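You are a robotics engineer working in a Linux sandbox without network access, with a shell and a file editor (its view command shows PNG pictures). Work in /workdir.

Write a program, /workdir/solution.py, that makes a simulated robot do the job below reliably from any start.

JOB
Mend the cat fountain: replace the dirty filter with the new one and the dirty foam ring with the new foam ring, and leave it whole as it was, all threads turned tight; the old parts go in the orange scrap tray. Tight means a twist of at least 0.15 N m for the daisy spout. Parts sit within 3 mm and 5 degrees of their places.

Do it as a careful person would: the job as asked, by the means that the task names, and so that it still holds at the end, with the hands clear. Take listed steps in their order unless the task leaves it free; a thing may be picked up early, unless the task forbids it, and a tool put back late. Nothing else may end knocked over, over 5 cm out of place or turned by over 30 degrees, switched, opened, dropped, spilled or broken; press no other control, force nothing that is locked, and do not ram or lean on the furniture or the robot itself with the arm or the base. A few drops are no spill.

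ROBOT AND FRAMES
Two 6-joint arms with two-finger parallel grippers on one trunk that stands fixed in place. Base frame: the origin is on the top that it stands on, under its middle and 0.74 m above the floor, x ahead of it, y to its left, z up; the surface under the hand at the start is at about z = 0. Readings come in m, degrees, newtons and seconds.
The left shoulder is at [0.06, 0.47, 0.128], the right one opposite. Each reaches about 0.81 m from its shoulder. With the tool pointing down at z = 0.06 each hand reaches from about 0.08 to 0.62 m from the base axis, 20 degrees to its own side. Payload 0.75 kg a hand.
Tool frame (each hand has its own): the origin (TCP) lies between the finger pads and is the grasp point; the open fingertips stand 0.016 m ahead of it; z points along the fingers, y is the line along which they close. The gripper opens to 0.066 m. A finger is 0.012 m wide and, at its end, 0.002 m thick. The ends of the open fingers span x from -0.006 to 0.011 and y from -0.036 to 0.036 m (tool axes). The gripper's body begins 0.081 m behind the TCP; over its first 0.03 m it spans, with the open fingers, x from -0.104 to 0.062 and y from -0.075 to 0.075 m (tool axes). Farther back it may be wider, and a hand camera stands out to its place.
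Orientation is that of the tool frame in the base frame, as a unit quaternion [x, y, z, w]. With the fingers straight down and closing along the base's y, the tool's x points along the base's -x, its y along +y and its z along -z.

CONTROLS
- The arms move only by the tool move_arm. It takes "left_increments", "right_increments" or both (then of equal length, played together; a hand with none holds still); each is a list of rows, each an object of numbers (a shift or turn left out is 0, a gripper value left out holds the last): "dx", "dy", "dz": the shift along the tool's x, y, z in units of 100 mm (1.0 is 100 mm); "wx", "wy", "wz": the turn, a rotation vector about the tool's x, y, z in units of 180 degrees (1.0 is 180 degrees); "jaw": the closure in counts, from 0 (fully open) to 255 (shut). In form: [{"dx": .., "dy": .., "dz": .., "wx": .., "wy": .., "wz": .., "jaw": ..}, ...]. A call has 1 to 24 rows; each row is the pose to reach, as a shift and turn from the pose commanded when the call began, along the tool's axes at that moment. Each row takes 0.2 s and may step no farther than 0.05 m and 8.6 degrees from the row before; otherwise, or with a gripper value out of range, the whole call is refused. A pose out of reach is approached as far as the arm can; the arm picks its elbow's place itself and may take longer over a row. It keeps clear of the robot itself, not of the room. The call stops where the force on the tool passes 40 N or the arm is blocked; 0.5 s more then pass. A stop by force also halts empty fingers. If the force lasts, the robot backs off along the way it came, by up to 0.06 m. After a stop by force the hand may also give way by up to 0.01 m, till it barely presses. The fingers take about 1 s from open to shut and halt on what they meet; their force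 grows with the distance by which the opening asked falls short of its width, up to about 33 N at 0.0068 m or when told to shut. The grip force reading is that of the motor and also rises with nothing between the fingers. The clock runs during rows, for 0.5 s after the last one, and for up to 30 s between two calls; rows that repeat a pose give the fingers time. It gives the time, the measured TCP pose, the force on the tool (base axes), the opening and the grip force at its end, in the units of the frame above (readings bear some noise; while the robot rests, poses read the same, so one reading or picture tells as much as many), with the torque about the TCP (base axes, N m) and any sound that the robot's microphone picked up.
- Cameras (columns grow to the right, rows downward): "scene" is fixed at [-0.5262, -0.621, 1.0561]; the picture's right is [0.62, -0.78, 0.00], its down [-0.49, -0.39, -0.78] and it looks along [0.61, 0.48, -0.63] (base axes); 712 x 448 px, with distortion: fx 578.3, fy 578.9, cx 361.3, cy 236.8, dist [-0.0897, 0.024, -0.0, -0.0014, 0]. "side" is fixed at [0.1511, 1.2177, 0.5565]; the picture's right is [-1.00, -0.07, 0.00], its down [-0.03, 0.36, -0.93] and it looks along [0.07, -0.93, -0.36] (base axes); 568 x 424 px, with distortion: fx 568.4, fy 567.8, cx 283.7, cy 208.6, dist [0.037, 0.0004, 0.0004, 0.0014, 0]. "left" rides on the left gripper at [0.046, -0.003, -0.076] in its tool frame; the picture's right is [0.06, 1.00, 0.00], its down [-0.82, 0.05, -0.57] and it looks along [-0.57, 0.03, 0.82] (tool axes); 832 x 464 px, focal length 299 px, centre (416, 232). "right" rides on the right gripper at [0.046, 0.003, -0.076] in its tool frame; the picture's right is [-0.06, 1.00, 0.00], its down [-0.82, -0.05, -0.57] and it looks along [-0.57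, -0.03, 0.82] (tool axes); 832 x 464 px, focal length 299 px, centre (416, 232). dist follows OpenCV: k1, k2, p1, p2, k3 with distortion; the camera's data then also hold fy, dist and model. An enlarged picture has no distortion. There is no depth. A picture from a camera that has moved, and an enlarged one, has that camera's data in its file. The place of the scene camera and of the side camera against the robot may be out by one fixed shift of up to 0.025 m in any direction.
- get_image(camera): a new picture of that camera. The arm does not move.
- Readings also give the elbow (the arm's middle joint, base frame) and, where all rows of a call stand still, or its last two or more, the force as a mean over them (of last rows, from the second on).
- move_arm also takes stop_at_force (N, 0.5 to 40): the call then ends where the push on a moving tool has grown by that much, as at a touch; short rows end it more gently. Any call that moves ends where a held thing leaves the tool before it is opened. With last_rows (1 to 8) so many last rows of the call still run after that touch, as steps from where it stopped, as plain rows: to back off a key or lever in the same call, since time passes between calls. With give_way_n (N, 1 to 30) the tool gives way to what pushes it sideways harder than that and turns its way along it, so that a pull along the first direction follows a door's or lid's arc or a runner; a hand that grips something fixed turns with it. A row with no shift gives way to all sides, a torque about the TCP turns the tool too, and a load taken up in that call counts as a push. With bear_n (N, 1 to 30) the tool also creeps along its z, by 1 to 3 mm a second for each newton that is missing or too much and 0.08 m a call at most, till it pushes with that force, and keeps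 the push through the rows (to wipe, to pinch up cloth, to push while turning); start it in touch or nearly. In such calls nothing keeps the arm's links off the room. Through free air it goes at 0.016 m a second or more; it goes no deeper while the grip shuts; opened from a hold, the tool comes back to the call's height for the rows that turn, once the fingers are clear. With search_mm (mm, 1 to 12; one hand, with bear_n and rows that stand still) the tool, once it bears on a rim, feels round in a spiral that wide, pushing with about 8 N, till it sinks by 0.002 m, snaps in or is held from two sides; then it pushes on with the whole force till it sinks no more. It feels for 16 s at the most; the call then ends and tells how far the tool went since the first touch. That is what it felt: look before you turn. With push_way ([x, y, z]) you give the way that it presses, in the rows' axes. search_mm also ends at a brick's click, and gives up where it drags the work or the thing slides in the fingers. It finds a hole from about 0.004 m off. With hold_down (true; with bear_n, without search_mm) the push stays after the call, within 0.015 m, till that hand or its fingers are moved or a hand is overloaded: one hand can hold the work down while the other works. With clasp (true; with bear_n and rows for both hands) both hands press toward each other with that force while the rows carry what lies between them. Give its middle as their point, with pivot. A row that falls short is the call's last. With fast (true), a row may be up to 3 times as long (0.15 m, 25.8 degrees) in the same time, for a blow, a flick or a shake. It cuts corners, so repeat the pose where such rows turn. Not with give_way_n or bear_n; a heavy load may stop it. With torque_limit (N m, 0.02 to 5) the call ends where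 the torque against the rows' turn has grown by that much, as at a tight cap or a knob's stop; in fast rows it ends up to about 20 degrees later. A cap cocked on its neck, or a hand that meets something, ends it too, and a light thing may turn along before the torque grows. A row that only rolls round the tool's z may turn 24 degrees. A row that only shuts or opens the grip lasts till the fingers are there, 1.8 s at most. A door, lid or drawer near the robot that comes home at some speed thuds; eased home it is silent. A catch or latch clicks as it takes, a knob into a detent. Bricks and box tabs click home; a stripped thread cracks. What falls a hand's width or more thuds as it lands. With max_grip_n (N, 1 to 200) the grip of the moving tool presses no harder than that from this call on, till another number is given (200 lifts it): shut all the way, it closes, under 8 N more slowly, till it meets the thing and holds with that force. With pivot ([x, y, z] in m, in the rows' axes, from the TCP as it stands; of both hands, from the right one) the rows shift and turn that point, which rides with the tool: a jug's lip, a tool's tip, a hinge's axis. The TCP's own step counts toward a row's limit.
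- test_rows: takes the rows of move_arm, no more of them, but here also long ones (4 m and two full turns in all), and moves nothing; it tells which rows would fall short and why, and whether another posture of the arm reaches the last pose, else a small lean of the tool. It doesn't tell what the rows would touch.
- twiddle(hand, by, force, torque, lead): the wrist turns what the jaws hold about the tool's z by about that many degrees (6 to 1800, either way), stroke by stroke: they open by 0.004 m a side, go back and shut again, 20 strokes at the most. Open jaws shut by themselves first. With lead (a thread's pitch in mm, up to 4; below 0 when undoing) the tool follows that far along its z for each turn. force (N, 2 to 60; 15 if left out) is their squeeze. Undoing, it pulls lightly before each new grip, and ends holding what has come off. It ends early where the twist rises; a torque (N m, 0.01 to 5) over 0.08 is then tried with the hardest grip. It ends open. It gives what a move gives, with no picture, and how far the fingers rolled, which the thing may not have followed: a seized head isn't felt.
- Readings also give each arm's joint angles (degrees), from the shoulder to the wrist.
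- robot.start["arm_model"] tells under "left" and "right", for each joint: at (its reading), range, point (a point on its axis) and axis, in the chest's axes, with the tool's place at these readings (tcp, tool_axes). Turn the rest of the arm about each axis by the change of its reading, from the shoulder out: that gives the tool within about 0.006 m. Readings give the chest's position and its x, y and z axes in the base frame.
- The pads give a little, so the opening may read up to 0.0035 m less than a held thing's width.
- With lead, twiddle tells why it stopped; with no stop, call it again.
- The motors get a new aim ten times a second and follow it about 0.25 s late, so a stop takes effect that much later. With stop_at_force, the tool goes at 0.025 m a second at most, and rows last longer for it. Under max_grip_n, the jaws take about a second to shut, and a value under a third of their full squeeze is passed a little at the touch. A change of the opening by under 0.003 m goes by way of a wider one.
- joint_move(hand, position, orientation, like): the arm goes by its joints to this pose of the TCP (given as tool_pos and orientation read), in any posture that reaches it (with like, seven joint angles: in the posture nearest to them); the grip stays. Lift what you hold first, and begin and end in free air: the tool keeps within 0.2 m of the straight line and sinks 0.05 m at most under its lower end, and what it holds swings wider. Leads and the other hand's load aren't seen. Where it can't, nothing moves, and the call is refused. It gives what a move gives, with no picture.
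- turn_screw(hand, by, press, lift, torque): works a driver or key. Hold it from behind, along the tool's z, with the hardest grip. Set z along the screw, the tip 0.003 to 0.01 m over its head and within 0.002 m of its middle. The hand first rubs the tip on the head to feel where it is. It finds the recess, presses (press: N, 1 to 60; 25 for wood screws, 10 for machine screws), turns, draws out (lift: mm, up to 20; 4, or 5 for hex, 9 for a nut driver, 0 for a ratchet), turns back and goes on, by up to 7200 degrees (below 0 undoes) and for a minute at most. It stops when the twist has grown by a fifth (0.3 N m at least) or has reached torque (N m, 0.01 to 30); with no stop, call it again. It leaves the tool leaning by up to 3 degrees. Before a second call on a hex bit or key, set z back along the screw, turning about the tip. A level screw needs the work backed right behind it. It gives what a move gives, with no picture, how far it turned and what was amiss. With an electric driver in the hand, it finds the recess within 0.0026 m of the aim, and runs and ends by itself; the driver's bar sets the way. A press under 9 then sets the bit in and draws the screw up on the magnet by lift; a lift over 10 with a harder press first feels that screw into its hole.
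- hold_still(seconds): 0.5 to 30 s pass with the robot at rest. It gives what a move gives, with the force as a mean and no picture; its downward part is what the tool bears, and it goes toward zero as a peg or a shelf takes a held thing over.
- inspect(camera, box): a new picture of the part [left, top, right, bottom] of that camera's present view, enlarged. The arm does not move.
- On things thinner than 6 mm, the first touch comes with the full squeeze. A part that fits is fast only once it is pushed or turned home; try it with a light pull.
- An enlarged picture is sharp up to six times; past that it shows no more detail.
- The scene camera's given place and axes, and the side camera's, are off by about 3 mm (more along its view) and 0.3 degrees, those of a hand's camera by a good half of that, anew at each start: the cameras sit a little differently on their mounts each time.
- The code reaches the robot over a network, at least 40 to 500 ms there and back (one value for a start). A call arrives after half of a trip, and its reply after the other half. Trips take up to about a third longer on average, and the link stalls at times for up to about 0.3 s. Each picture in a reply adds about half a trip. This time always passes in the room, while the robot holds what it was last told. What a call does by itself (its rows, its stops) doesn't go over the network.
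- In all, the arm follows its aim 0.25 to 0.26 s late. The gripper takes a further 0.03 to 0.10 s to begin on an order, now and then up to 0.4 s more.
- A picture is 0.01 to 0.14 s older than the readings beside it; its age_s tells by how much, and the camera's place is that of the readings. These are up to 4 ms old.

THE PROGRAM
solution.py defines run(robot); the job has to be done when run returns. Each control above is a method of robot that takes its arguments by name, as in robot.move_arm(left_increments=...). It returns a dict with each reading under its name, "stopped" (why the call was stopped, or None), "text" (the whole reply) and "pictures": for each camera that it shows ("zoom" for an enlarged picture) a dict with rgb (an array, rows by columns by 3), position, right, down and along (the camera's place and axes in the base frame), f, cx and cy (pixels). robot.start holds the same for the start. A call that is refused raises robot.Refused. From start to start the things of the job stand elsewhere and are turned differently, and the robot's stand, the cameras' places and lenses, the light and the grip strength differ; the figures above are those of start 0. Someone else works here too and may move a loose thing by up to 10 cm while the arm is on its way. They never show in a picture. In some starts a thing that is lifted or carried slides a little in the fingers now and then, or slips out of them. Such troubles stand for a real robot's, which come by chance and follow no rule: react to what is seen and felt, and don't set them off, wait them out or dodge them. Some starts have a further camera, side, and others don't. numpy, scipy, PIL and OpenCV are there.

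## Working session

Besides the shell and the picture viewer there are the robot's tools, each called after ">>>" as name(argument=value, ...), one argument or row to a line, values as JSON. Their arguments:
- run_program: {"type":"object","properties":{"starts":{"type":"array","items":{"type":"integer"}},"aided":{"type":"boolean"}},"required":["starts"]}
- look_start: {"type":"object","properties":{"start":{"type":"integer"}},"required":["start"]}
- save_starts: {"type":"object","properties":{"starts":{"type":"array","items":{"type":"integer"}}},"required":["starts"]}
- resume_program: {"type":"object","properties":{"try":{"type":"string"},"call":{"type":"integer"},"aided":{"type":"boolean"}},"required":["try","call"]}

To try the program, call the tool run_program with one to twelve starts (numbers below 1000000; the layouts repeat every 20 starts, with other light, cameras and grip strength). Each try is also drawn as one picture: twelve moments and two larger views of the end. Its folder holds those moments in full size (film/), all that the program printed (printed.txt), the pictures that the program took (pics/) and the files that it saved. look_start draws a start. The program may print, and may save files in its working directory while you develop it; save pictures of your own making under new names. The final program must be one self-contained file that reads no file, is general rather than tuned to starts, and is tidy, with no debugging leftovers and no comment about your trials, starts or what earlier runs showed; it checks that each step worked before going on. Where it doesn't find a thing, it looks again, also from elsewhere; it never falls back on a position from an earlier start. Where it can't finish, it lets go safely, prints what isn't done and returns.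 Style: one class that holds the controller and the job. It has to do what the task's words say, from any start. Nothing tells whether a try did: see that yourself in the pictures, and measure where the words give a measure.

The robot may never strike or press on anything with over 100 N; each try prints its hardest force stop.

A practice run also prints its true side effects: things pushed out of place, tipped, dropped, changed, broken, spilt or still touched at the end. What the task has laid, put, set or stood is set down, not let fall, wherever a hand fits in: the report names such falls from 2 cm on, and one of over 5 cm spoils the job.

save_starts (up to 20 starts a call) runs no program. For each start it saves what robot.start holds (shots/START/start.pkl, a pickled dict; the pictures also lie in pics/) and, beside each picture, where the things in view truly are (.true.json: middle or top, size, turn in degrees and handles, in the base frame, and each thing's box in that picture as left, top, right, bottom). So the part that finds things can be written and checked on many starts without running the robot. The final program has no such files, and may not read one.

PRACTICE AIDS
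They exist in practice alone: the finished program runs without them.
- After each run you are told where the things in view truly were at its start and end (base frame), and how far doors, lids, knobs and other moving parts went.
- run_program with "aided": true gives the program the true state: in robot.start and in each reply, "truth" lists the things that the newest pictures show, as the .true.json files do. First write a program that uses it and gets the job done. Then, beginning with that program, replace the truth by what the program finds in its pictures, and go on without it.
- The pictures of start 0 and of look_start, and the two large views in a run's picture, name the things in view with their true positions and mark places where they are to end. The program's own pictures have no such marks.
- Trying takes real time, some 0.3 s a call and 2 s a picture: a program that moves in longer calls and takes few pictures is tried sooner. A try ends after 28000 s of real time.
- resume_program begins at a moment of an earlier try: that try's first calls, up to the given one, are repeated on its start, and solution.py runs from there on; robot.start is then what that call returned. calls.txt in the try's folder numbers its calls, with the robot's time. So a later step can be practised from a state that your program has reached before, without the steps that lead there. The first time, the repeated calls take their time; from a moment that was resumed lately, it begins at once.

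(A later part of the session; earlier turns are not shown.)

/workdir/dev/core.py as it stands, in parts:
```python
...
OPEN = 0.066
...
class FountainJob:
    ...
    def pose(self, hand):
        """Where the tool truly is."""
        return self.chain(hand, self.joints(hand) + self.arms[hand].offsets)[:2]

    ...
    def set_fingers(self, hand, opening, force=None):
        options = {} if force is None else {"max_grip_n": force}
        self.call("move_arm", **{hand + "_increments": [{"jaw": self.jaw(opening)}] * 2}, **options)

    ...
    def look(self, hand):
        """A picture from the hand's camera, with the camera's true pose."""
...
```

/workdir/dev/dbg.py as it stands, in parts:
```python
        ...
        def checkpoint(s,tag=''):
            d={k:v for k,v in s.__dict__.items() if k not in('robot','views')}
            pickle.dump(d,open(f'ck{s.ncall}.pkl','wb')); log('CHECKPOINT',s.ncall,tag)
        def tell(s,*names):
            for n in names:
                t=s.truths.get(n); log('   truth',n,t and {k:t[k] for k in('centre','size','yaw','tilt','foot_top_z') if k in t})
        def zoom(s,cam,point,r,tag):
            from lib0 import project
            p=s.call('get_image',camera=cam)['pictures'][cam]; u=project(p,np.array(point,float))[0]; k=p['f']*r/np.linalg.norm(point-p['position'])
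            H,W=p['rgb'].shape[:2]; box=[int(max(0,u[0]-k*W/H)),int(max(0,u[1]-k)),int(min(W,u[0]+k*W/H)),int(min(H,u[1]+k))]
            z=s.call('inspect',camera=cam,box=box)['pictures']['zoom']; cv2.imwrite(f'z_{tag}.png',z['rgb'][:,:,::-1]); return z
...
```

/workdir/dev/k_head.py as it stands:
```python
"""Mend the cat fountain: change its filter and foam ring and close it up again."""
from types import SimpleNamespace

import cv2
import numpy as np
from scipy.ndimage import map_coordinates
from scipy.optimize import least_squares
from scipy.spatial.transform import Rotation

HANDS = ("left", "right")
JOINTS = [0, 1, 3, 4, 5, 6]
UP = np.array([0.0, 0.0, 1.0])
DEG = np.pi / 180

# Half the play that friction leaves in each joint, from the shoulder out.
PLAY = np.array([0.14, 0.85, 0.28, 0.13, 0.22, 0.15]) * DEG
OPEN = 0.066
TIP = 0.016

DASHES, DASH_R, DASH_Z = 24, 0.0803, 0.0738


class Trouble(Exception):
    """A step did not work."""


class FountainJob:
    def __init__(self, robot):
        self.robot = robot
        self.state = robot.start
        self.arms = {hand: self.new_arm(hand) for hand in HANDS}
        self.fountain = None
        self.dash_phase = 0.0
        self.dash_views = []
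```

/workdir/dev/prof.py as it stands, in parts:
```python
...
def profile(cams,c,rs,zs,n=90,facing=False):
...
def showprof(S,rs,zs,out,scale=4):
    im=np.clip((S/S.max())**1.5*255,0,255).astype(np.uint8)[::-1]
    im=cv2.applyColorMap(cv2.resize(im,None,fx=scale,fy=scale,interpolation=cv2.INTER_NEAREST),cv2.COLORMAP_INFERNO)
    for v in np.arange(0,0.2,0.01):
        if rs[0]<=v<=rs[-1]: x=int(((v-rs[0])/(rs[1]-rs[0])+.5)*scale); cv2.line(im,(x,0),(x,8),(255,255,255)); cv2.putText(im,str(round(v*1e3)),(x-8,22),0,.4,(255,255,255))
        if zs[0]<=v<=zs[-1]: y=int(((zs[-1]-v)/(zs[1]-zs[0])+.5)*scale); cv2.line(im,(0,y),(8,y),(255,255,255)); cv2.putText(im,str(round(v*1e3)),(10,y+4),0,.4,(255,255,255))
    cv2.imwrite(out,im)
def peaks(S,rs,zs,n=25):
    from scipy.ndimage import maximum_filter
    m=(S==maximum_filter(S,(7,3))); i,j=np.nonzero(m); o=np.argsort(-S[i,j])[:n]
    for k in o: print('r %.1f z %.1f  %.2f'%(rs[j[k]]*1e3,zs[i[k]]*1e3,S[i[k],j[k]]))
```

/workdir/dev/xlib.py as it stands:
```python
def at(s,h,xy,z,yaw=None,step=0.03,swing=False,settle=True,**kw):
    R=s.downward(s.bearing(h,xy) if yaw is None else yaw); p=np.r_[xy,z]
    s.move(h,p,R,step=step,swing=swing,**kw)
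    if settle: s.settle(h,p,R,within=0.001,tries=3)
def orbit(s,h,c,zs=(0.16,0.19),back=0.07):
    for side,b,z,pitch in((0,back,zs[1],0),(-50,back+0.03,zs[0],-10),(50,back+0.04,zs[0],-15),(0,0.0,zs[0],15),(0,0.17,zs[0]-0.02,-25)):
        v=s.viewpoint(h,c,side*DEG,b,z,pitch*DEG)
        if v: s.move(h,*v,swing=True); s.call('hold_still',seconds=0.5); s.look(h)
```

```bash
cd /workdir; cat dev/k_cal.py dev/dbg.py dev/mkx.sh dev/xlib.py dev/lg.sh dev/sheet.py dev/prof.py
```

```text
    # ---------------------------------------------------------------- cameras

    @staticmethod
    def picture_axes(picture):
        return Rotation.from_matrix(np.array([picture["right"], picture["down"], picture["along"]])).as_matrix()

    def camera_pose(self, hand, q, offsets, mount_error):
        place, tool = self.chain(hand, q + offsets)[:2]
        seat, axes = self.arms[hand].mount
        return place + tool @ (seat + mount_error[:3]), axes @ self.turn(mount_error[3:]) @ tool.T

    def look(self, hand):
        """A picture from the hand's camera, with the camera's true pose."""
        picture = self.call("get_image", camera=hand)["pictures"][hand]
        seat, axes = self.arms[hand].mount
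        tool = self.picture_axes(picture).T @ axes
        q = self.solve(hand, picture["position"] - tool @ seat, tool, self.joints(hand))
        view = SimpleNamespace(hand=hand, q=self.joints(hand) if q is None else q, rgb=picture["rgb"], f=picture["f"],
                               centre=np.array([picture["cx"], picture["cy"]]) - 0.5, gap=self.gap(hand))
        return self.place_view(view)

    def place_view(self, view):
        arm = self.arms[view.hand]
        view.place, view.axes = self.camera_pose(view.hand, view.q, arm.offsets, arm.mount_error)
        view.tcp, view.tool = self.chain(view.hand, view.q + arm.offsets)[:2]
        return view

    @staticmethod
    def project(view, points):
        local = (points - view.place) @ view.axes.T
        return local[..., :2] / np.maximum(local[..., 2:], 1e-3) * view.f + view.centre

    @staticmethod
    def on_level(view, pixels, z):
        """Where the rays through these pixels meet the level z (far away for those that never do)."""
        pixels = np.asarray(pixels, float)
        rays = np.concatenate([(pixels - view.centre) / view.f, np.ones(pixels.shape[:-1] + (1,))], -1) @ view.axes
        return view.place + rays * (z - view.place[2]) / np.minimum(rays[..., 2:], -1e-3)

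    # ---------------------------------------------------------------- calibration on the dish's ring of dashes

    @staticmethod
    def dark_spots(rgb):
        """Middles of the small dark spots that lie wholly on white."""
        grey = cv2.cvtColor(rgb, cv2.COLOR_RGB2GRAY).astype(np.float32)
        ground = cv2.morphologyEx(grey, cv2.MORPH_CLOSE, np.ones((21, 21)))
        count, labels, stats, _ = cv2.connectedComponentsWithStats(((grey < 0.6 * ground) & (ground > 90)).astype(np.uint8))
        darkest = rgb.min(2)
        spots = []
        for i in range(1, count):
            x, y, w, h, area = stats[i]
            if not 5 < area < 600 or min(x, y) < 4 or x + w + 4 > grey.shape[1] or y + h + 4 > grey.shape[0]:
                continue
            box = np.s_[y - 4:y + h + 4, x - 4:x + w + 4]
            near, mid, far = (cv2.dilate((labels[box] == i).astype(np.uint8), np.ones((n, n))) > 0 for n in (3, 4, 6))
            white = np.median(grey[box][far & ~near])
            if np.percentile(darkest[box][far & ~mid], 5) < 0.62 * white:
                continue
            weight = np.clip(white - grey[box], 0, None) * near
            rows, columns = np.mgrid[box]
            spots.append([(weight * columns).sum() / weight.sum(), (weight * rows).sum() / weight.sum()])
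        return np.array(spots).reshape(-1, 2)

    def dash_points(self, centre, angles):
        return np.c_[centre + DASH_R * self.heading(angles).T, np.full(len(angles), DASH_Z)]

    def find_dashes(self, view):
        """The dish's dashes in a view: their pixels, their angles round the dish and the dish's middle; or None."""
        pixels = self.dark_spots(view.rgb)
        points = self.on_level(view, pixels, DASH_Z)[:, :2]
        near = np.linalg.norm(points - view.place[:2], axis=1) < 0.7
        pixels, points = pixels[near], points[near]
        if len(points) < 9:
            return None
        centres = (points[:, None] + DASH_R * self.heading(np.arange(48) * np.pi / 24).T).reshape(-1, 2)
        off_ring = np.abs(np.linalg.norm(points - centres[:, None], axis=2) - DASH_R)
        inside = (np.linalg.norm(points - centres[:, None], axis=2) < DASH_R - 0.025).sum(1)
        votes = np.maximum(0, 1 - off_ring / 0.012).sum(1) - 0.5 * inside
        for _ in range(4):
            best = votes.argmax()
            found = self.match_dashes(view, pixels[off_ring[best] < 0.02], points[off_ring[best] < 0.02], centres[best])
            if found:
                return found
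            votes[np.linalg.norm(centres - centres[best], axis=1) < 0.01] = -np.inf
        return None

    def match_dashes(self, view, pixels, points, centre):
        """Number the dashes by freeing the camera's pose until they lie evenly on their ring."""
        if len(pixels) < 9:
            return None
        pitch = 2 * np.pi / DASHES

        def shifted(x):
            return SimpleNamespace(place=view.place + x[:3], axes=view.axes @ self.turn([x[3], x[4], 0]), f=view.f, centre=view.centre)

        def round_ring(x):
            radii = np.linalg.norm(self.on_level(shifted(x), pixels, DASH_Z)[:, :2] - centre, axis=1)
            return np.r_[(radii - DASH_R) / 0.0005, x[2] / 0.01, x[3:] / (4 * DEG)]

        x = least_squares(round_ring, np.zeros(5), loss="soft_l1", x_scale=0.01).x
        for _ in range(3):
            angles = self.angle_of((self.on_level(shifted(x), pixels, DASH_Z)[:, :2] - centre).T)
            phase = np.angle(np.exp(1j * DASHES * angles).sum()) / DASHES
            numbers = np.round((angles - phase) / pitch)
            fit = least_squares(lambda y: (self.project(shifted(y), self.dash_points(centre, y[5] + numbers * pitch)) - pixels).ravel(),
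                                np.r_[x[:5], phase], loss="cauchy", f_scale=0.5, x_scale=0.01)
            x = fit.x
        good = np.abs(fit.fun).reshape(-1, 2).max(1) < 0.45
        if good.sum() < 9 or abs(x[2]) > 0.05 or np.abs(x[3:5]).max() > 12 * DEG:
            return None
        middle = self.on_level(view, self.project(shifted(x), np.r_[centre, DASH_Z]), DASH_Z)[:2]
        return SimpleNamespace(view=view, pixels=pixels[good], angles=x[5] + numbers[good] * pitch, centre=middle)

    def fit_arm(self, hand, sightings):
        """Joint offsets, camera mount and the fountain's place (as this arm sees it) that explain all its sightings."""
        arm, pitch = self.arms[hand], 2 * np.pi / DASHES
        spread = np.r_[np.full(6, 2.5 * DEG), np.full(3, 0.002), np.full(3, 0.25 * DEG)]

        def misfit(x):
            out = [x[:12] / spread]
            for seen in sightings:
                place, axes = self.camera_pose(hand, seen.view.q, x[:6], x[6:12])
                view = SimpleNamespace(place=place, axes=axes, f=seen.view.f, centre=seen.view.centre)
                error = self.project(view, self.dash_points(x[12:14], x[14] + seen.numbers * pitch)) - seen.pixels
                mean = error.mean(0)
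                out += [(error - mean).ravel() / 0.15, mean / 0.25]
            return np.concatenate(out)

        newest = sightings[-1]
        if len(sightings) == 1:
            arm.fountain, arm.dash_phase = newest.centre, newest.angles[0]
        newest.numbers = np.round((newest.angles - newest.angles[0]) / pitch) + np.round((newest.angles[0] - arm.dash_phase) / pitch)
        fit = least_squares(misfit, np.r_[arm.offsets, arm.mount_error, arm.fountain, arm.dash_phase], x_scale=0.01, method="lm")
        arm.offsets, arm.mount_error, arm.fountain, arm.dash_phase = fit.x[:6], fit.x[6:12], fit.x[12:14], fit.x[14]
        return np.sqrt(np.mean(fit.fun ** 2))

    def viewpoint(self, hand, target, side, back, z, pitch=0.0, roll=0.0):
        """A tool pose, back from target and turned by side from the arm's own line; None if it is not safe to take."""
        yaw = self.bearing(hand, target) + side
        place = np.r_[target[:2] - back * self.heading(yaw), z]
        tool = self.downward(yaw, pitch, roll)
        if np.linalg.norm(place[:2]) < 0.19 or np.linalg.norm(place[:2] - self.arms[hand].shoulder) < 0.15:
            return None
        if place[0] < 0.02 or self.joints_for(hand, place, tool, spare=5 * DEG) is None:
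            return None
        return place, tool

    def calibrate(self, hand, centre):
        """Look at the dish from many sides and fit the arm's errors to what is seen."""
        wishes = [(0, 0.09, 0.24, 0, 0), (-35, 0.11, 0.21, -8, 8), (-70, 0.05, 0.2, 5, -8), (-20, 0.02, 0.2, 14, 0),
                  (10, 0.16, 0.19, -14, -8), (35, 0.1, 0.25, 0, 8), (70, 0.06, 0.19, 0, 8), (40, 0.02, 0.21, 14, -8),
                  (0, 0.07, 0.18, 0, 0)]
        sightings = []
        for side, back, z, pitch, roll in wishes:
            poses = (self.viewpoint(hand, centre, side * share * DEG, back + more, z - 0.02 * (share < 1 and z > 0.2),
                                    pitch * share * DEG, roll * DEG)
                     for share, more in ((1, 0), (1, 0.03), (0.7, 0.03), (0.7, 0.06), (0.5, 0.09), (0.3, 0.12)))
            pose = next(filter(None, poses), None)
            if pose is None:
                continue
            self.move(hand, *pose, swing=True)
            self.call("hold_still", seconds=0.5)
            seen = self.find_dashes(self.look(hand))
            if seen:
                sightings.append(seen)
                error = self.fit_arm(hand, sightings)
                centre = self.arms[hand].fountain
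        self.arms[hand].sightings = sightings
        self.arms[hand].calibrated = len(sightings) >= 4 and error < 2.5
        return error

    def park(self, hand):
        place, tool = self.pose(hand)
        if place[2] < 0.2:
            self.move(hand, np.r_[place[:2], 0.2], tool)
        shoulder = self.arms[hand].shoulder
        self.move(hand, np.r_[shoulder + [0.22, 0], 0.25], self.downward(0), swing=True)

import pickle, sys, glob, os, copy
import numpy as np, cv2
np.set_printoptions(precision=4,suppress=True,linewidth=200)
LOG=None
def log(*a):
    global LOG
    if LOG is None: LOG=open('dbg.txt','a',buffering=1)
    print(*a,file=LOG)
def make(Base):
    class Dbg(Base):
        def __init__(s,robot,resume=None):
            s.truths={}; s.views=[]
            if resume:
                d=pickle.load(open(resume,'rb')); s.__dict__.update(d); s.robot=robot; s.views=[]
                if 'left_tool_pos' in robot.start: s.state=robot.start
            else:
                s.ncall=0; Base.__init__(s,robot)
            s.take(robot.start)
        def take(s,r):
            for t in r.get('truth') or []: s.truths[t['name']+('' if 'centre' in t else ' top')]=t
        def call(s,control,**kw):
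            r=Base.call(s,control,**kw); s.ncall+=1; s.take(r)
            h=kw.get('hand') or ('left' if 'left_increments' in kw else 'right' if 'right_increments' in kw else None)
            ex={k:v for k,v in r.items() if k not in('text','pictures','truth','time_s','taken') and not k.startswith(('left_','right_','chest','left joints','right joints')) and v is not None}
            short={k:(len(v) if k.endswith('increments') else v) for k,v in kw.items()}
            if h:
                p,R=s.pose(h); tilt=np.degrees(R[:2,2])
                log(f'#{s.ncall} t={r["time_s"]:.0f}',control,short,'p',np.round(p*1e3,1),'tilt',tilt.round(1),'yaw %.0f'%np.degrees(s.yaw(h)),'F',r[h+'_ft_force'],'Mz',r[h+'_moment'][2],'gap %.1f'%(r[h+'_finger_gap']*1e3),r[h+'_gripper_force'],ex or '')
            elif control!='get_image': log(f'#{s.ncall}',control,short,ex or '')
            return r
        def look(s,hand):
            v=Base.look(s,hand); v.n=s.ncall; v.truth=copy.deepcopy(s.truths); s.keep(v); log(f'#{s.ncall} look',hand); return v
        def keep(s,v):
            os.makedirs('v',exist_ok=True); d=dict(v.__dict__); d.pop('rgb'); pickle.dump(d,open(f'v/{v.n:03d}.pkl','wb')); cv2.imwrite(f'v/{v.n:03d}.png',v.rgb[:,:,::-1])
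        def checkpoint(s,tag=''):
            d={k:v for k,v in s.__dict__.items() if k not in('robot','views')}
            pickle.dump(d,open(f'ck{s.ncall}.pkl','wb')); log('CHECKPOINT',s.ncall,tag)
        def tell(s,*names):
            for n in names:
                t=s.truths.get(n); log('   truth',n,t and {k:t[k] for k in('centre','size','yaw','tilt','foot_top_z') if k in t})
        def zoom(s,cam,point,r,tag):
            from lib0 import project
            p=s.call('get_image',camera=cam)['pictures'][cam]; u=project(p,np.array(point,float))[0]; k=p['f']*r/np.linalg.norm(point-p['position'])
            H,W=p['rgb'].shape[:2]; box=[int(max(0,u[0]-k*W/H)),int(max(0,u[1]-k)),int(min(W,u[0]+k*W/H)),int(min(H,u[1]+k))]
            z=s.call('inspect',camera=cam,box=box)['pictures']['zoom']; cv2.imwrite(f'z_{tag}.png',z['rgb'][:,:,::-1]); return z
    return Dbg
#!/bin/bash
# build an experiment: core parts + debugging wrapper + script
cd /workdir/dev
cat k_head.py k_kin.py k_cal.py $(ls k_see.py k_map.py k_job.py 2>/dev/null) > core.py
{ cat core.py; echo; echo "import sys; sys.path.insert(0,'/workdir/dev'); import dbg; from dbg import log; Dbg=dbg.make(FountainJob)"; cat $1; } > ../solution.py
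def at(s,h,xy,z,yaw=None,step=0.03,swing=False,settle=True,**kw):
    R=s.downward(s.bearing(h,xy) if yaw is None else yaw); p=np.r_[xy,z]
    s.move(h,p,R,step=step,swing=swing,**kw)
    if settle: s.settle(h,p,R,within=0.001,tries=3)
def orbit(s,h,c,zs=(0.16,0.19),back=0.07):
    for side,b,z,pitch in((0,back,zs[1],0),(-50,back+0.03,zs[0],-10),(50,back+0.04,zs[0],-15),(0,0.0,zs[0],15),(0,0.17,zs[0]-0.02,-25)):
        v=s.viewpoint(h,c,side*DEG,b,z,pitch*DEG)
        if v: s.move(h,*v,swing=True); s.call('hold_still',seconds=0.5); s.look(h)
#!/bin/bash
# compact view of a debug log
cat /workdir/runs/$1*/dbg.txt | grep -v hold_still | sed -e "s/move_arm {'\(.\)[a-z]*_increments': /mv \1/" -e "s/'centre': //" -e "s/'foot_top_z': //" | cut -c1-${2:-160}
import sys,cv2,numpy as np,glob
def sheet(files,out,cols=3,w=660):
    ims=[]
    for f in files:
        i=cv2.imread(f); h=int(w*464/832); s=min(w/i.shape[1],h/i.shape[0]); i=cv2.resize(i,None,fx=s,fy=s,interpolation=cv2.INTER_AREA)
        t=np.zeros((h,w,3),np.uint8); t[:min(h,i.shape[0]),:min(w,i.shape[1])]=i[:h,:w]
        cv2.putText(t,f.split('/')[-1][:-4],(5,h-8),0,0.6,(0,255,255),2); ims.append(t)
    while len(ims)%cols: ims.append(ims[0]*0)
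    cv2.imwrite(out,np.vstack([np.hstack(ims[i:i+cols]) for i in range(0,len(ims),cols)]))
if __name__=='__main__':
    sheet(sys.argv[3:],'/workdir/my/f.png',int(sys.argv[1]),int(sys.argv[2]))
from an import *
from scipy.ndimage import map_coordinates, gaussian_filter
def proj(cam,P):
    Y=(P-cam['C'])@cam['Rc'].T
    return Y[...,:2]/Y[...,2:]*cam['f']+[cam['cx']-.5,cam['cy']-.5]
def profile(cams,c,rs,zs,n=90,facing=False):
    a=np.arange(n)*2*np.pi/n; tot=0
    r,z,A=np.meshgrid(rs,zs,a)
    P=np.stack([c[0]+r*np.cos(A),c[1]+r*np.sin(A),z],-1); T=np.stack([-np.sin(A),np.cos(A),0*A],-1)
    for cam in cams:
        im=cam['rgb'].astype(np.float32); u=proj(cam,P); t=proj(cam,P+1e-4*T)-u; t/=np.linalg.norm(t,axis=-1,keepdims=True)+1e-12
        nx,ny=t[...,1],-t[...,0]; s=0
        for ch in range(3):
            gx=gaussian_filter(im[...,ch],0.7,order=(0,1)); gy=gaussian_filter(im[...,ch],0.7,order=(1,0))
            co=[u[...,1],u[...,0]]; X=map_coordinates(gx,co,order=1); Y=map_coordinates(gy,co,order=1)
            s=s+np.maximum(0,abs(X*nx+Y*ny)-2*abs(X*ny-Y*nx))
        tot=tot+(np.minimum(s/3,12)**0.7).mean(-1)
    return tot/len(cams)
def showprof(S,rs,zs,out,scale=4):
    im=np.clip((S/S.max())**1.5*255,0,255).astype(np.uint8)[::-1]
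    im=cv2.applyColorMap(cv2.resize(im,None,fx=scale,fy=scale,interpolation=cv2.INTER_NEAREST),cv2.COLORMAP_INFERNO)
    for v in np.arange(0,0.2,0.01):
        if rs[0]<=v<=rs[-1]: x=int(((v-rs[0])/(rs[1]-rs[0])+.5)*scale); cv2.line(im,(x,0),(x,8),(255,255,255)); cv2.putText(im,str(round(v*1e3)),(x-8,22),0,.4,(255,255,255))
        if zs[0]<=v<=zs[-1]: y=int(((zs[-1]-v)/(zs[1]-zs[0])+.5)*scale); cv2.line(im,(0,y),(8,y),(255,255,255)); cv2.putText(im,str(round(v*1e3)),(10,y+4),0,.4,(255,255,255))
    cv2.imwrite(out,im)
def peaks(S,rs,zs,n=25):
    from scipy.ndimage import maximum_filter
    m=(S==maximum_filter(S,(7,3))); i,j=np.nonzero(m); o=np.argsort(-S[i,j])[:n]
    for k in o: print('r %.1f z %.1f  %.2f'%(rs[j[k]]*1e3,zs[i[k]]*1e3,S[i[k],j[k]]))
```

```bash
cd /workdir; cat dev/x4.py; bash dev/lg.sh 008 220; cat runs/008_start3/calls.txt | tail -8; python dev/sheet.py 3 660 runs/008_start3/v/1{12,15,18,21,29,39,42,45,48,51,54}.png runs/008_start3/z_a.png
```

```text
def run(robot):
    s=Dbg(robot,'/workdir/runs/007_start3/ck100.pkl'); h='left'; c=s.arms[h].fountain
    sp=np.array([0.36,0.26]); at(s,h,sp,0.2,swing=True,settle=False); at(s,h,sp,0.062); at(s,h,sp,0.0535,step=0.003,settle=False); s.look(h); s.tell('daisy spout')
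    s.set_fingers(h,OPEN); s.look(h); s.tell('daisy spout'); at(s,h,sp,0.2,settle=False); s.look(h); s.tell('daisy spout')
    s.checkpoint()
    orbit(s,h,c)
    at(s,h,c,0.14,swing=True); at(s,h,c,0.106,step=0.01); s.set_fingers(h,0,200); s.look(h); at(s,h,c,0.15,step=0.008,settle=False); s.look(h); s.tell('drinking dish')
    s.zoom('side',np.r_[c,0.1],0.1,'a')
    dp=np.array([0.33,0.47]); at(s,h,c,0.19,settle=False); at(s,h,dp,0.19,swing=True,settle=False); at(s,h,dp,0.052); at(s,h,dp,0.041,step=0.003,settle=False); s.look(h); s.tell('drinking dish')
    s.set_fingers(h,OPEN); at(s,h,dp,0.19,settle=False); s.look(h); s.tell('drinking dish')
    s.checkpoint()
    orbit(s,h,c); log(list(s.truths)); s.tell(*s.truths)
    s.checkpoint()
#101 t=194 mv l24} p [359.1 258.5 202.1] tilt [-0.  -0.9] yaw -35 F [11.1, -8.5, 3.3] Mz 0.0 gap 52.1 13.2 
#102 t=196 mv l7} p [361.  260.7  65.1] tilt [ 0.2 -0.6] yaw -35 F [1.5, 0.0, 4.9] Mz -0.06 gap 52.1 13.8 
#103 t=197 mv l1} p [360.5 260.4  61.3] tilt [-0.3 -0.4] yaw -35 F [-1.1, 1.5, 2.7] Mz -0.02 gap 52.1 14.0 
#104 t=199 mv l5} p [359.8 259.5  53.6] tilt [-0.1  0. ] yaw -35 F [2.3, -0.6, 5.9] Mz 0.02 gap 52.1 13.9 
#105 look left
   truth daisy spout {[0.362, 0.254, 0.03], 'size': [0.056, 0.056, 0.059], 'yaw': -143.0, 'tilt': 1, [0.0, 0.061]}
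#106 t=200 mv l2} p [359.6 259.5  52.3] tilt [-0.   0.4] yaw -35 F [2.1, 0.4, 5.3] Mz -0.01 gap 66.0 0.0 
#107 look left
   truth daisy spout {[0.362, 0.254, 0.03], 'size': [0.056, 0.056, 0.059], 'yaw': -143.0, 'tilt': 0, [0.0, 0.059]}
#108 t=203 mv l7} p [358.9 260.1 197.6] tilt [-0.5 -0.1] yaw -35 F [0.7, -1.5, -6.7] Mz 0.02 gap 66.0 0.1 
#109 look left
   truth daisy spout {[0.362, 0.254, 0.03], 'size': [0.056, 0.056, 0.059], 'yaw': -143.0, 'tilt': 0, [0.0, 0.059]}
CHECKPOINT 109 
#110 t=206 mv l9} p [206.8 162.  190.7] tilt [0.9 0.2] yaw -65 F [5.9, -9.9, 1.7] Mz 0.03 gap 66.0 0.0 
#112 look left
#113 t=210 mv l14} p [276.5 189.5 161. ] tilt [-4.2 -9.2] yaw -115 F [-6.9, 6.9, -3.2] Mz 0.07 gap 66.0 0.0 
#115 look left
#116 t=216 mv l16} p [237.4  98.3 159.4] tilt [-6.3 13.8] yaw -65 F [-6.2, 13.6, -4.5] Mz -0.01 gap 66.0 0.0 
#118 look left
#119 t=220 mv l10} p [163.1 251.  142.9] tilt [ 10.6 -22.7] yaw -65 F [3.6, -8.5, 3.4] Mz -0.01 gap 66.0 0.1 
#121 look left
#122 t=223 mv l8} p [238.9 100.2 139.6] tilt [0.1 0.2] yaw -64 F [-5.0, 11.9, -3.5] Mz -0.02 gap 66.0 0.1 
#123 t=224 mv l1} p [237.2  98.4 139.3] tilt [0.1 0.3] yaw -65 F [-5.3, 12.1, -4.2] Mz 0.07 gap 66.0 0.0 
#124 t=226 mv l6} p [236.7  96.4 106.7] tilt [ 0.  -0.2] yaw -65 F [0.4, -0.8, 5.3] Mz -0.02 gap 66.0 0.0 
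#125 t=227 mv l1} p [236.1  97.4 105.8] tilt [0.1 0.1] yaw -65 F [4.8, -10.3, 0.6] Mz 0.01 gap 66.0 0.0 
#126 t=227 mv l1} p [235.9  99.4 104.5] tilt [-0.1  0.4] yaw -65 F [5.0, -13.6, -0.4] Mz 0.05 gap 66.0 0.0 
#127 t=228 mv l1} p [236.5  99.4 104.6] tilt [-0.1  0.3] yaw -65 F [1.5, -6.2, -3.3] Mz -0.09 gap 66.0 0.1 
#128 t=230 mv l2, 'max_grip_n': 200} p [237.7  99.7 105. ] tilt [-0.1  0.3] yaw -65 F [0.7, -2.8, 0.0] Mz -0.02 gap 38.4 32.3 
#129 look left
#130 t=232 mv l8} p [236.3 100.2 146.8] tilt [-0.3  0.5] yaw -64 F [4.0, -7.2, -2.9] Mz -0.05 gap 38.4 33.0 
#131 look left
   truth drinking dish {[0.238, 0.095, 0.126], 'size': [0.193, 0.193, 0.04], 'yaw': -87.0, 'tilt': 1, [0.105, 0.148]}
#133 inspect {'camera': 'side', 'box': [272, 157, 416, 265]} {'3.90 times; it has an f, cx and cy of its own': ''}
#134 t=234 mv l2} p [235.6  99.1 187.3] tilt [-0.2  0.3] yaw -64 F [1.3, -0.5, -7.7] Mz -0.01 gap 38.4 32.7 
#135 t=238 mv l19} p [330.  468.  188.2] tilt [-0.5 -2. ] yaw -0 F [12.8, -0.7, -0.4] Mz 0.04 gap 38.4 32.3 
#136 t=240 mv l7} p [329.8 471.   51.6] tilt [ 0.1 -0.2] yaw 0 F [2.0, 0.5, 4.5] Mz 0.03 gap 38.5 31.8 
#137 t=241 mv l1} p [330.2 470.   51.4] tilt [ 0.1 -0.1] yaw 0 F [4.7, 0.4, -1.2] Mz 0.03 gap 38.5 32.4 
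#138 t=243 mv l6} p [330.2 470.   41.7] tilt [0.4 0.1] yaw -1 F [-1.1, 0.0, 7.1] Mz -0.04 gap 38.5 32.2 
#139 look left
   truth drinking dish {[0.337, 0.464, 0.02], 'size': [0.193, 0.193, 0.04], 'yaw': -22.0, 'tilt': 0, [0.0, 0.041]}
#140 t=245 mv l2} p [330.  469.9  41. ] tilt [0.2 0.1] yaw -1 F [0.3, 1.0, 4.4] Mz -0.02 gap 65.8 0.0 
#141 t=247 mv l7} p [328.6 469.3 188.3] tilt [0.1 0.1] yaw 0 F [2.3, -0.6, -7.2] Mz -0.02 gap 65.8 0.1 
#142 look left
   truth drinking dish {[0.337, 0.464, 0.02], 'size': [0.193, 0.193, 0.04], 'yaw': -22.0, 'tilt': 0, [0.0, 0.04]}
CHECKPOINT 142 
#143 t=251 mv l16} p [207.1 164.3 186.6] tilt [0.5 1.1] yaw -65 F [-3.4, 11.3, -6.2] Mz 0.0 gap 65.8 0.0 
#145 look left
#146 t=256 mv l14} p [276.8 187.2 158.9] tilt [-4.6 -8.7] yaw -115 F [-4.6, 4.8, -1.2] Mz 0.02 gap 65.8 0.0 
#148 look left
#149 t=261 mv l16} p [237.5  98.4 157.3] tilt [-6.4 14.1] yaw -65 F [-5.7, 14.4, -3.8] Mz -0.02 gap 65.8 0.0 
#151 look left
#152 t=265 mv l10} p [162.9 251.8 141.2] tilt [ 10.4 -22.3] yaw -65 F [2.2, -8.8, 3.1] Mz 0.0 gap 65.8 0.1 
#154 look left
['cat fountain', 'new foam ring', 'new filter', 'drinking dish', 'daisy spout', 'orange scrap tray top', 'leaflet', 'orange scrap tray', 'small scrubbing brush', 'watering can', 'filter cage', 'dirty filter', 'dirty foam
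   truth cat fountain {[0.238, 0.094, 0.047], 'size': [0.192, 0.192, 0.094], 'yaw': -87.0, 'tilt': 0, [0.0, 0.094]}
   truth new foam ring {[0.076, 0.19, 0.009], 'size': [0.052, 0.052, 0.018], 'yaw': -86.0, 'tilt': 0, [0.0, 0.018]}
   truth new filter {[0.068, 0.289, 0.007], 'size': [0.056, 0.056, 0.014], 'yaw': -86.0, 'tilt': 0, [0.0, 0.014]}
   truth drinking dish {[0.337, 0.464, 0.02], 'size': [0.193, 0.193, 0.04], 'yaw': -22.0, 'tilt': 0, [0.0, 0.04]}
   truth daisy spout {[0.362, 0.254, 0.03], 'size': [0.056, 0.056, 0.059], 'yaw': -143.0, 'tilt': 0, [0.0, 0.059]}
   truth orange scrap tray top {'size': [0.158, 0.108], 'yaw': -90.0}
   truth leaflet {[0.54, 0.017, 0.133], 'size': [0.42, 0.193, 0.265], 'yaw': -102.0, 'tilt': 0, [0.0, 0.265]}
   truth orange scrap tray {[0.21, -0.26, 0.013], 'size': [0.17, 0.12, 0.025], 'yaw': -90.0, 'tilt': 0, [0.0, 0.025]}
   truth small scrubbing brush {[0.579, 0.503, 0.042], 'size': [0.163, 0.063, 0.084], 'yaw': -75.0, 'tilt': 0, [0.0, 0.084]}
   truth watering can {[0.59, -0.46, 0.106], 'size': [0.321, 0.104, 0.211], 'yaw': -90.0, 'tilt': 0, [0.0, 0.211]}
   truth filter cage {[0.238, 0.094, 0.057], 'size': [0.063, 0.063, 0.044], 'yaw': -87.0, 'tilt': 0, [0.035, 0.079]}
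   truth dirty filter {[0.238, 0.094, 0.055], 'size': [0.056, 0.056, 0.014], 'yaw': -87.0, 'tilt': 0, [0.048, 0.062]}
   truth dirty foam ring {[0.238, 0.094, 0.039], 'size': [0.052, 0.052, 0.018], 'yaw': -87.0, 'tilt': 0, [0.03, 0.048]}
CHECKPOINT 154 
151 256.7 s hold_still
152 256.8 s get_image
153 260.8 s move_arm
154 261.9 s hold_still
155 262.0 s get_image
156 264.8 s move_arm
157 266.1 s hold_still
158 266.2 s get_image
```

View /workdir/my/f.png

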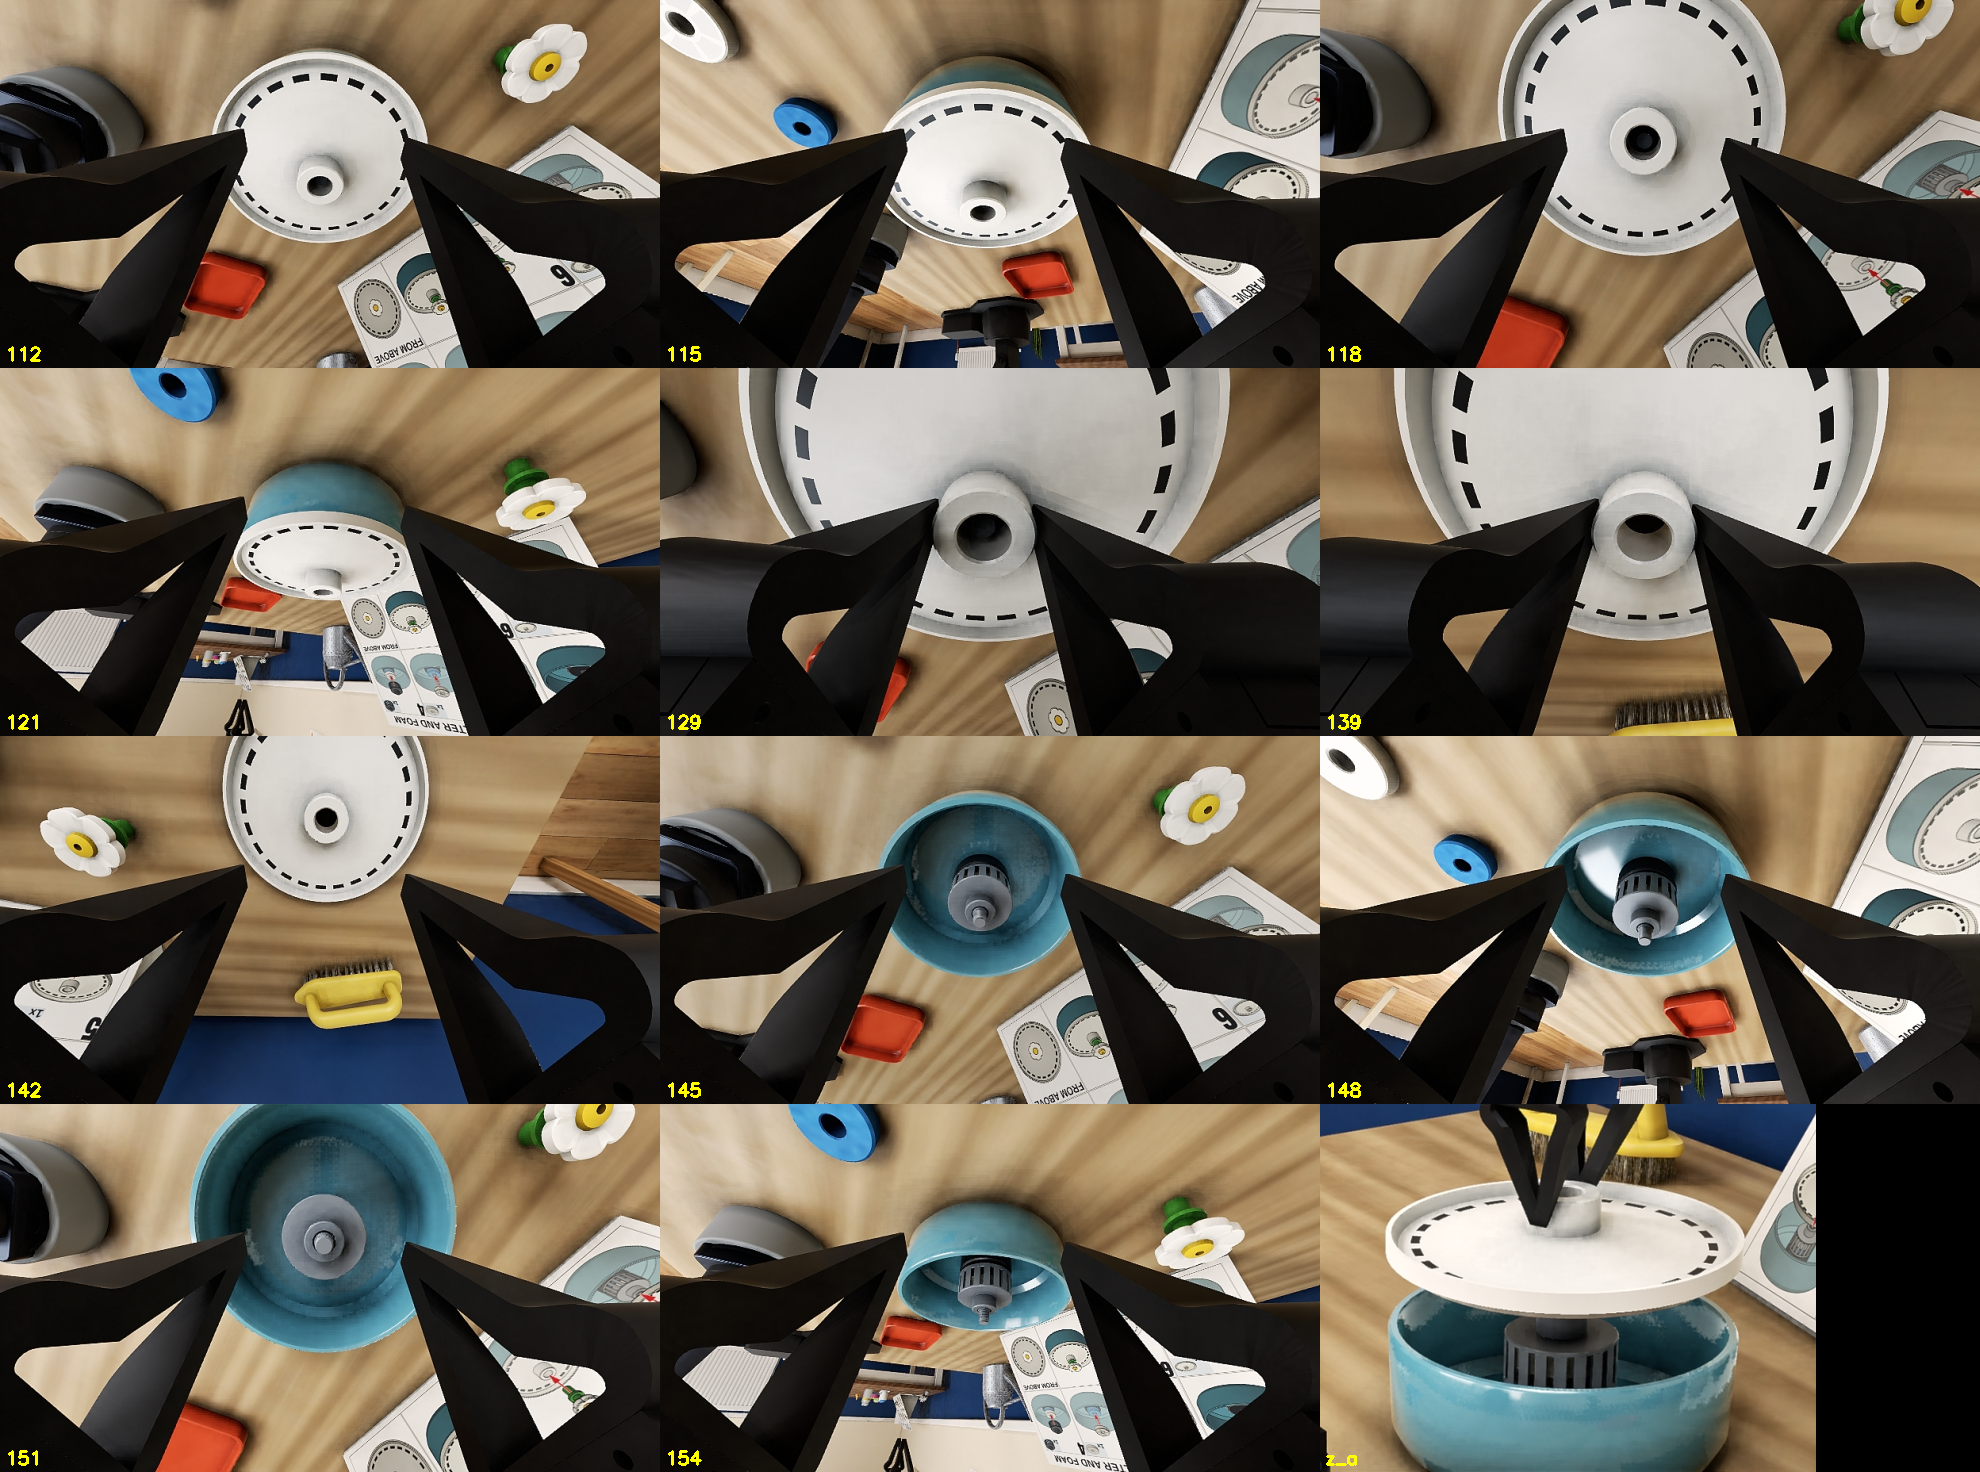

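```bash
cd /workdir/dev; cat > vl.py <<'EOF'
import pickle,cv2,numpy as np,glob
from types import SimpleNamespace
np.set_printoptions(precision=4,suppress=True,linewidth=200)
def load(run,n):
    d=glob.glob(f'/workdir/runs/{run}*')[0]
    v=SimpleNamespace(**pickle.load(open(f'{d}/v/{n:03d}.pkl','rb'))); v.rgb=cv2.imread(f'{d}/v/{n:03d}.png')[:,:,::-1].copy(); return v
def cam(v): return dict(C=v.place,Rc=v.axes,f=v.f,cx=v.centre[0]+.5,cy=v.centre[1]+.5,rgb=v.rgb)
def proj(v,P):
    l=(np.asarray(P)-v.place)@v.axes.T; return l[...,:2]/l[...,2:]*v.f+v.centre
def crop(v,P,r,size=480,circles=(),c=None):
    u=proj(v,P); k=v.f*r/np.linalg.norm(np.asarray(P)-v.place); s=size/(2*k)
    M=np.array([[s,0,size/2-s*u[0]],[0,s,size/2-s*u[1]]]); im=cv2.warpAffine(v.rgb[:,:,::-1],M,(size,size),flags=cv2.INTER_CUBIC)
    for q in circles:
        rr,z=q[:2]; cc=q[2] if len(q)>2 else (c if c is not None else P)
        a=np.arange(36)*np.pi/18; w=proj(v,np.c_[cc[0]+rr*np.cos(a),cc[1]+rr*np.sin(a),0*a+z])@M[:,:2].T+M[:,2]
        for p in w: cv2.circle(im,(int(round(p[0]*16)),int(round(p[1]*16))),16,(0,0,255),-1,cv2.LINE_AA,4)
    return im
def grid(ims,cols,out='/workdir/my/f.png'):
    ims=list(ims)
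    while len(ims)%cols: ims.append(ims[0]*0)
    cv2.imwrite(out,np.vstack([np.hstack(ims[i:i+cols]) for i in range(0,len(ims),cols)]))
EOF
cat > b1.py <<'EOF'
from vl import *
import prof
ck=pickle.load(open('/workdir/runs/008_start3/ck154.pkl','rb')); c=ck['arms']['left'].fountain; print(c)
vs=[load('008',n) for n in (145,148,151,154)]
grid([crop(v,np.r_[c,0.06],0.06) for v in vs],4)
rs=np.arange(0.002,0.102,0.0004); zs=np.arange(0.0,0.11,0.0005)
best=None
for dx in (-.001,0,.001,.002):
  for dy in (-.001,0,.001,.002):
    S=prof.profile([cam(v) for v in vs],c+[dx,dy],np.arange(0.092,0.1,0.0005),np.arange(0.06,0.08,0.001)); 
    if best is None or S.max()>best[0]: best=(S.max(),dx,dy)
print(best); c=c+best[1:]
S=prof.profile([cam(v) for v in vs],c,rs,zs); prof.showprof(S,rs,zs,'/workdir/my/g.png'); prof.peaks(S,rs,zs)
EOF
python b1.py
```

```text
[0.2365 0.0986]
(np.float64(3.695480083984119), 0, 0)
r 31.2 z 63.5  4.42
r 4.8 z 94.0  3.78
r 94.4 z 69.5  3.75
r 90.8 z 70.0  3.43
r 8.0 z 77.5  3.32
r 7.2 z 77.0  3.29
r 13.6 z 77.0  3.22
r 87.6 z 72.5  2.64
r 92.8 z 66.5  2.62
r 14.0 z 65.0  2.43
r 80.0 z 7.0  2.12
r 32.0 z 35.5  2.11
r 14.4 z 72.5  2.09
r 8.4 z 71.0  2.08
r 33.2 z 39.0  2.08
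r 93.6 z 11.5  2.08
r 88.4 z 14.5  2.08
r 30.4 z 33.0  2.04
r 99.6 z 60.0  1.89
r 16.0 z 63.5  1.88
r 91.6 z 11.0  1.82
r 6.4 z 90.5  1.81
r 6.0 z 85.0  1.80
r 12.4 z 51.5  1.75
r 32.8 z 31.5  1.75
```

View /workdir/my/f.png

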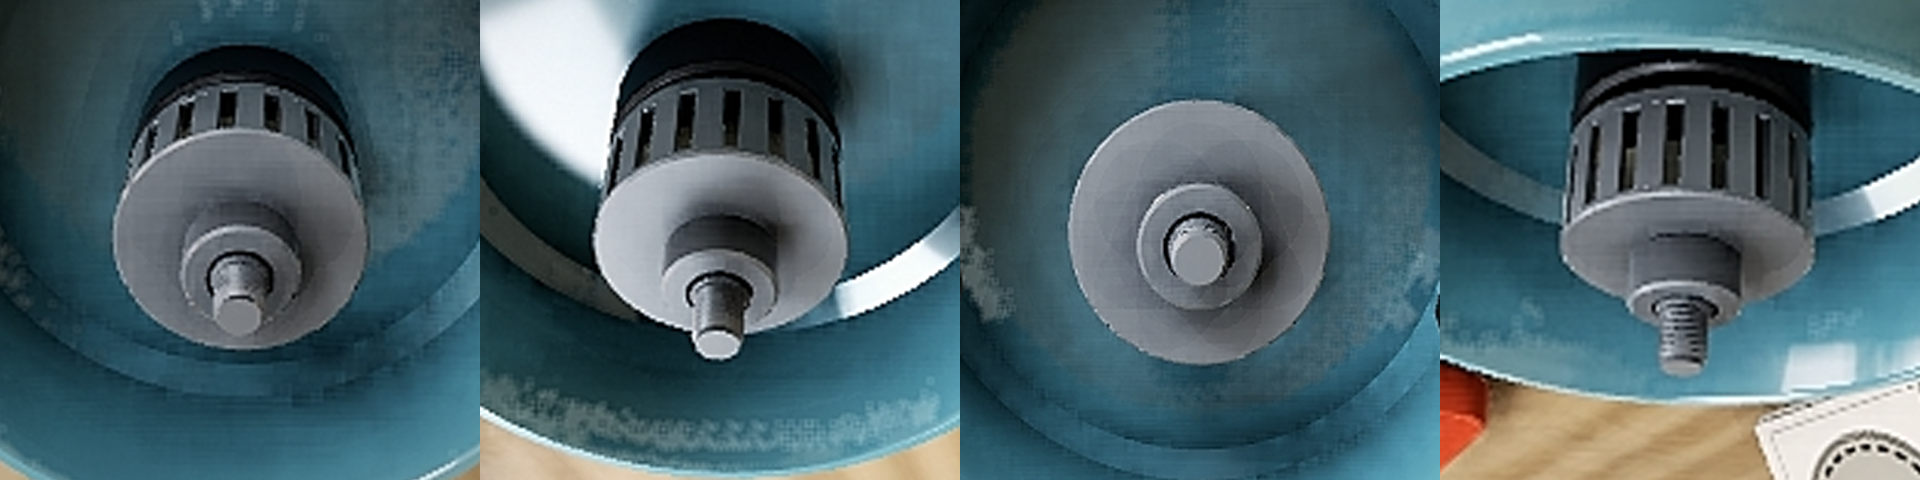

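```bash
cd /workdir/dev; cat >> xlib.py <<'EOF'
def setdown(s,h,xy,z,name,swing=True):
    at(s,h,s.pose(h)[0][:2],0.16,settle=False); at(s,h,xy,0.16,swing=swing,settle=False); at(s,h,xy,z+0.01); at(s,h,xy,z,step=0.003,settle=False); s.look(h); s.tell(name)
    s.set_fingers(h,OPEN); at(s,h,xy,0.11,settle=False); s.look(h); s.tell(name); at(s,h,xy,0.17,settle=False)
EOF
cat > x5.py <<'EOF'
def run(robot):
    s=Dbg(robot,'/workdir/runs/008_start3/ck154.pkl'); s.ncall=158; h='left'; c=s.arms[h].fountain
    at(s,h,c,0.13,swing=True); s.set_fingers(h,0.045); s.look(h); at(s,h,c,0.083,step=0.01); s.set_fingers(h,0,20); s.look(h); at(s,h,c,0.15,step=0.006,settle=False); s.look(h); s.tell('filter cage','dirty filter')
    s.zoom('side',np.r_[c,0.1],0.07,'a')
    setdown(s,h,np.array([0.2,0.27]),0.048,'filter cage')
    s.checkpoint()
    orbit(s,h,c,zs=(0.14,0.15))
    at(s,h,c,0.12,swing=True); at(s,h,c,0.067,step=0.01); s.look(h); s.set_fingers(h,0,10); s.look(h); at(s,h,c,0.14,step=0.006,settle=False); s.look(h); s.tell('dirty filter','dirty foam ring')
    s.zoom('side',np.r_[c,0.1],0.07,'b')
    setdown(s,h,np.array([0.3,-0.03]),0.019,'dirty filter')
    s.checkpoint()
    orbit(s,h,c,zs=(0.14,0.15))
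    at(s,h,c,0.12,swing=True); at(s,h,c,0.054,step=0.01); s.look(h); s.set_fingers(h,0,8); s.look(h); at(s,h,c,0.14,step=0.006,settle=False); s.look(h); s.tell('dirty foam ring')
    s.zoom('side',np.r_[c,0.1],0.07,'c')
    setdown(s,h,np.array([0.21,-0.06]),0.024,'dirty foam ring')
    orbit(s,h,c,zs=(0.14,0.15))
    s.checkpoint()
EOF
cat xlib.py x5.py > x.py; bash mkx.sh x.py
```

```text
(no output)
```

>>> resume_program(
  try="008_start3",
  call=158,
  aided=true,
)

```text
start 3: the program ran to its end; ended at 403 s after 107 calls; force stops 0; side effects: none; picture: runs/009_start3/film.png
truly, at the start (base frame, m): cat fountain middle [0.238, 0.094, 0.047], turned -87.0 degrees; new foam ring middle [0.076, 0.19, 0.009], turned -86.0 degrees; new filter middle [0.068, 0.289, 0.007], turned -86.0 degrees; drinking dish middle [0.238, 0.094, 0.084], turned -87.0 degrees; daisy spout middle [0.238, 0.094, 0.111], turned -87.0 degrees; orange scrap tray top [0.21, -0.26, 0.004], turned -90.0 degrees; leaflet middle [0.54, 0.017, 0.133], turned -102.0 degrees; orange scrap tray middle [0.21, -0.26, 0.013], turned -90.0 degrees; small scrubbing brush middle [0.579, 0.503, 0.042], turned -75.0 degrees
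truly, at the end (base frame, m): cat fountain middle [0.238, 0.094, 0.047], turned -87.0 degrees; new foam ring middle [0.076, 0.19, 0.009], turned -86.0 degrees; new filter middle [0.068, 0.289, 0.007], turned -86.0 degrees; filter cage middle [0.206, 0.263, 0.022], turned -77.0 degrees; drinking dish middle [0.337, 0.464, 0.02], turned -22.0 degrees; daisy spout middle [0.362, 0.254, 0.03], turned -143.0 degrees; dirty filter middle [0.299, -0.037, 0.007], turned -85.0 degrees; dirty foam ring middle [0.208, -0.065, 0.009], turned -94.0 degrees; orange scrap tray top [0.21, -0.26, 0.004], turned -90.0 degrees; orange scrap tray middle [0.21, -0.26, 0.013], turned -90.0 degrees; watering can middle [0.59, -0.46, 0.106], turned -90.0 degrees; leaflet middle [0.54, 0.017, 0.133], turned -102.0 degrees
```

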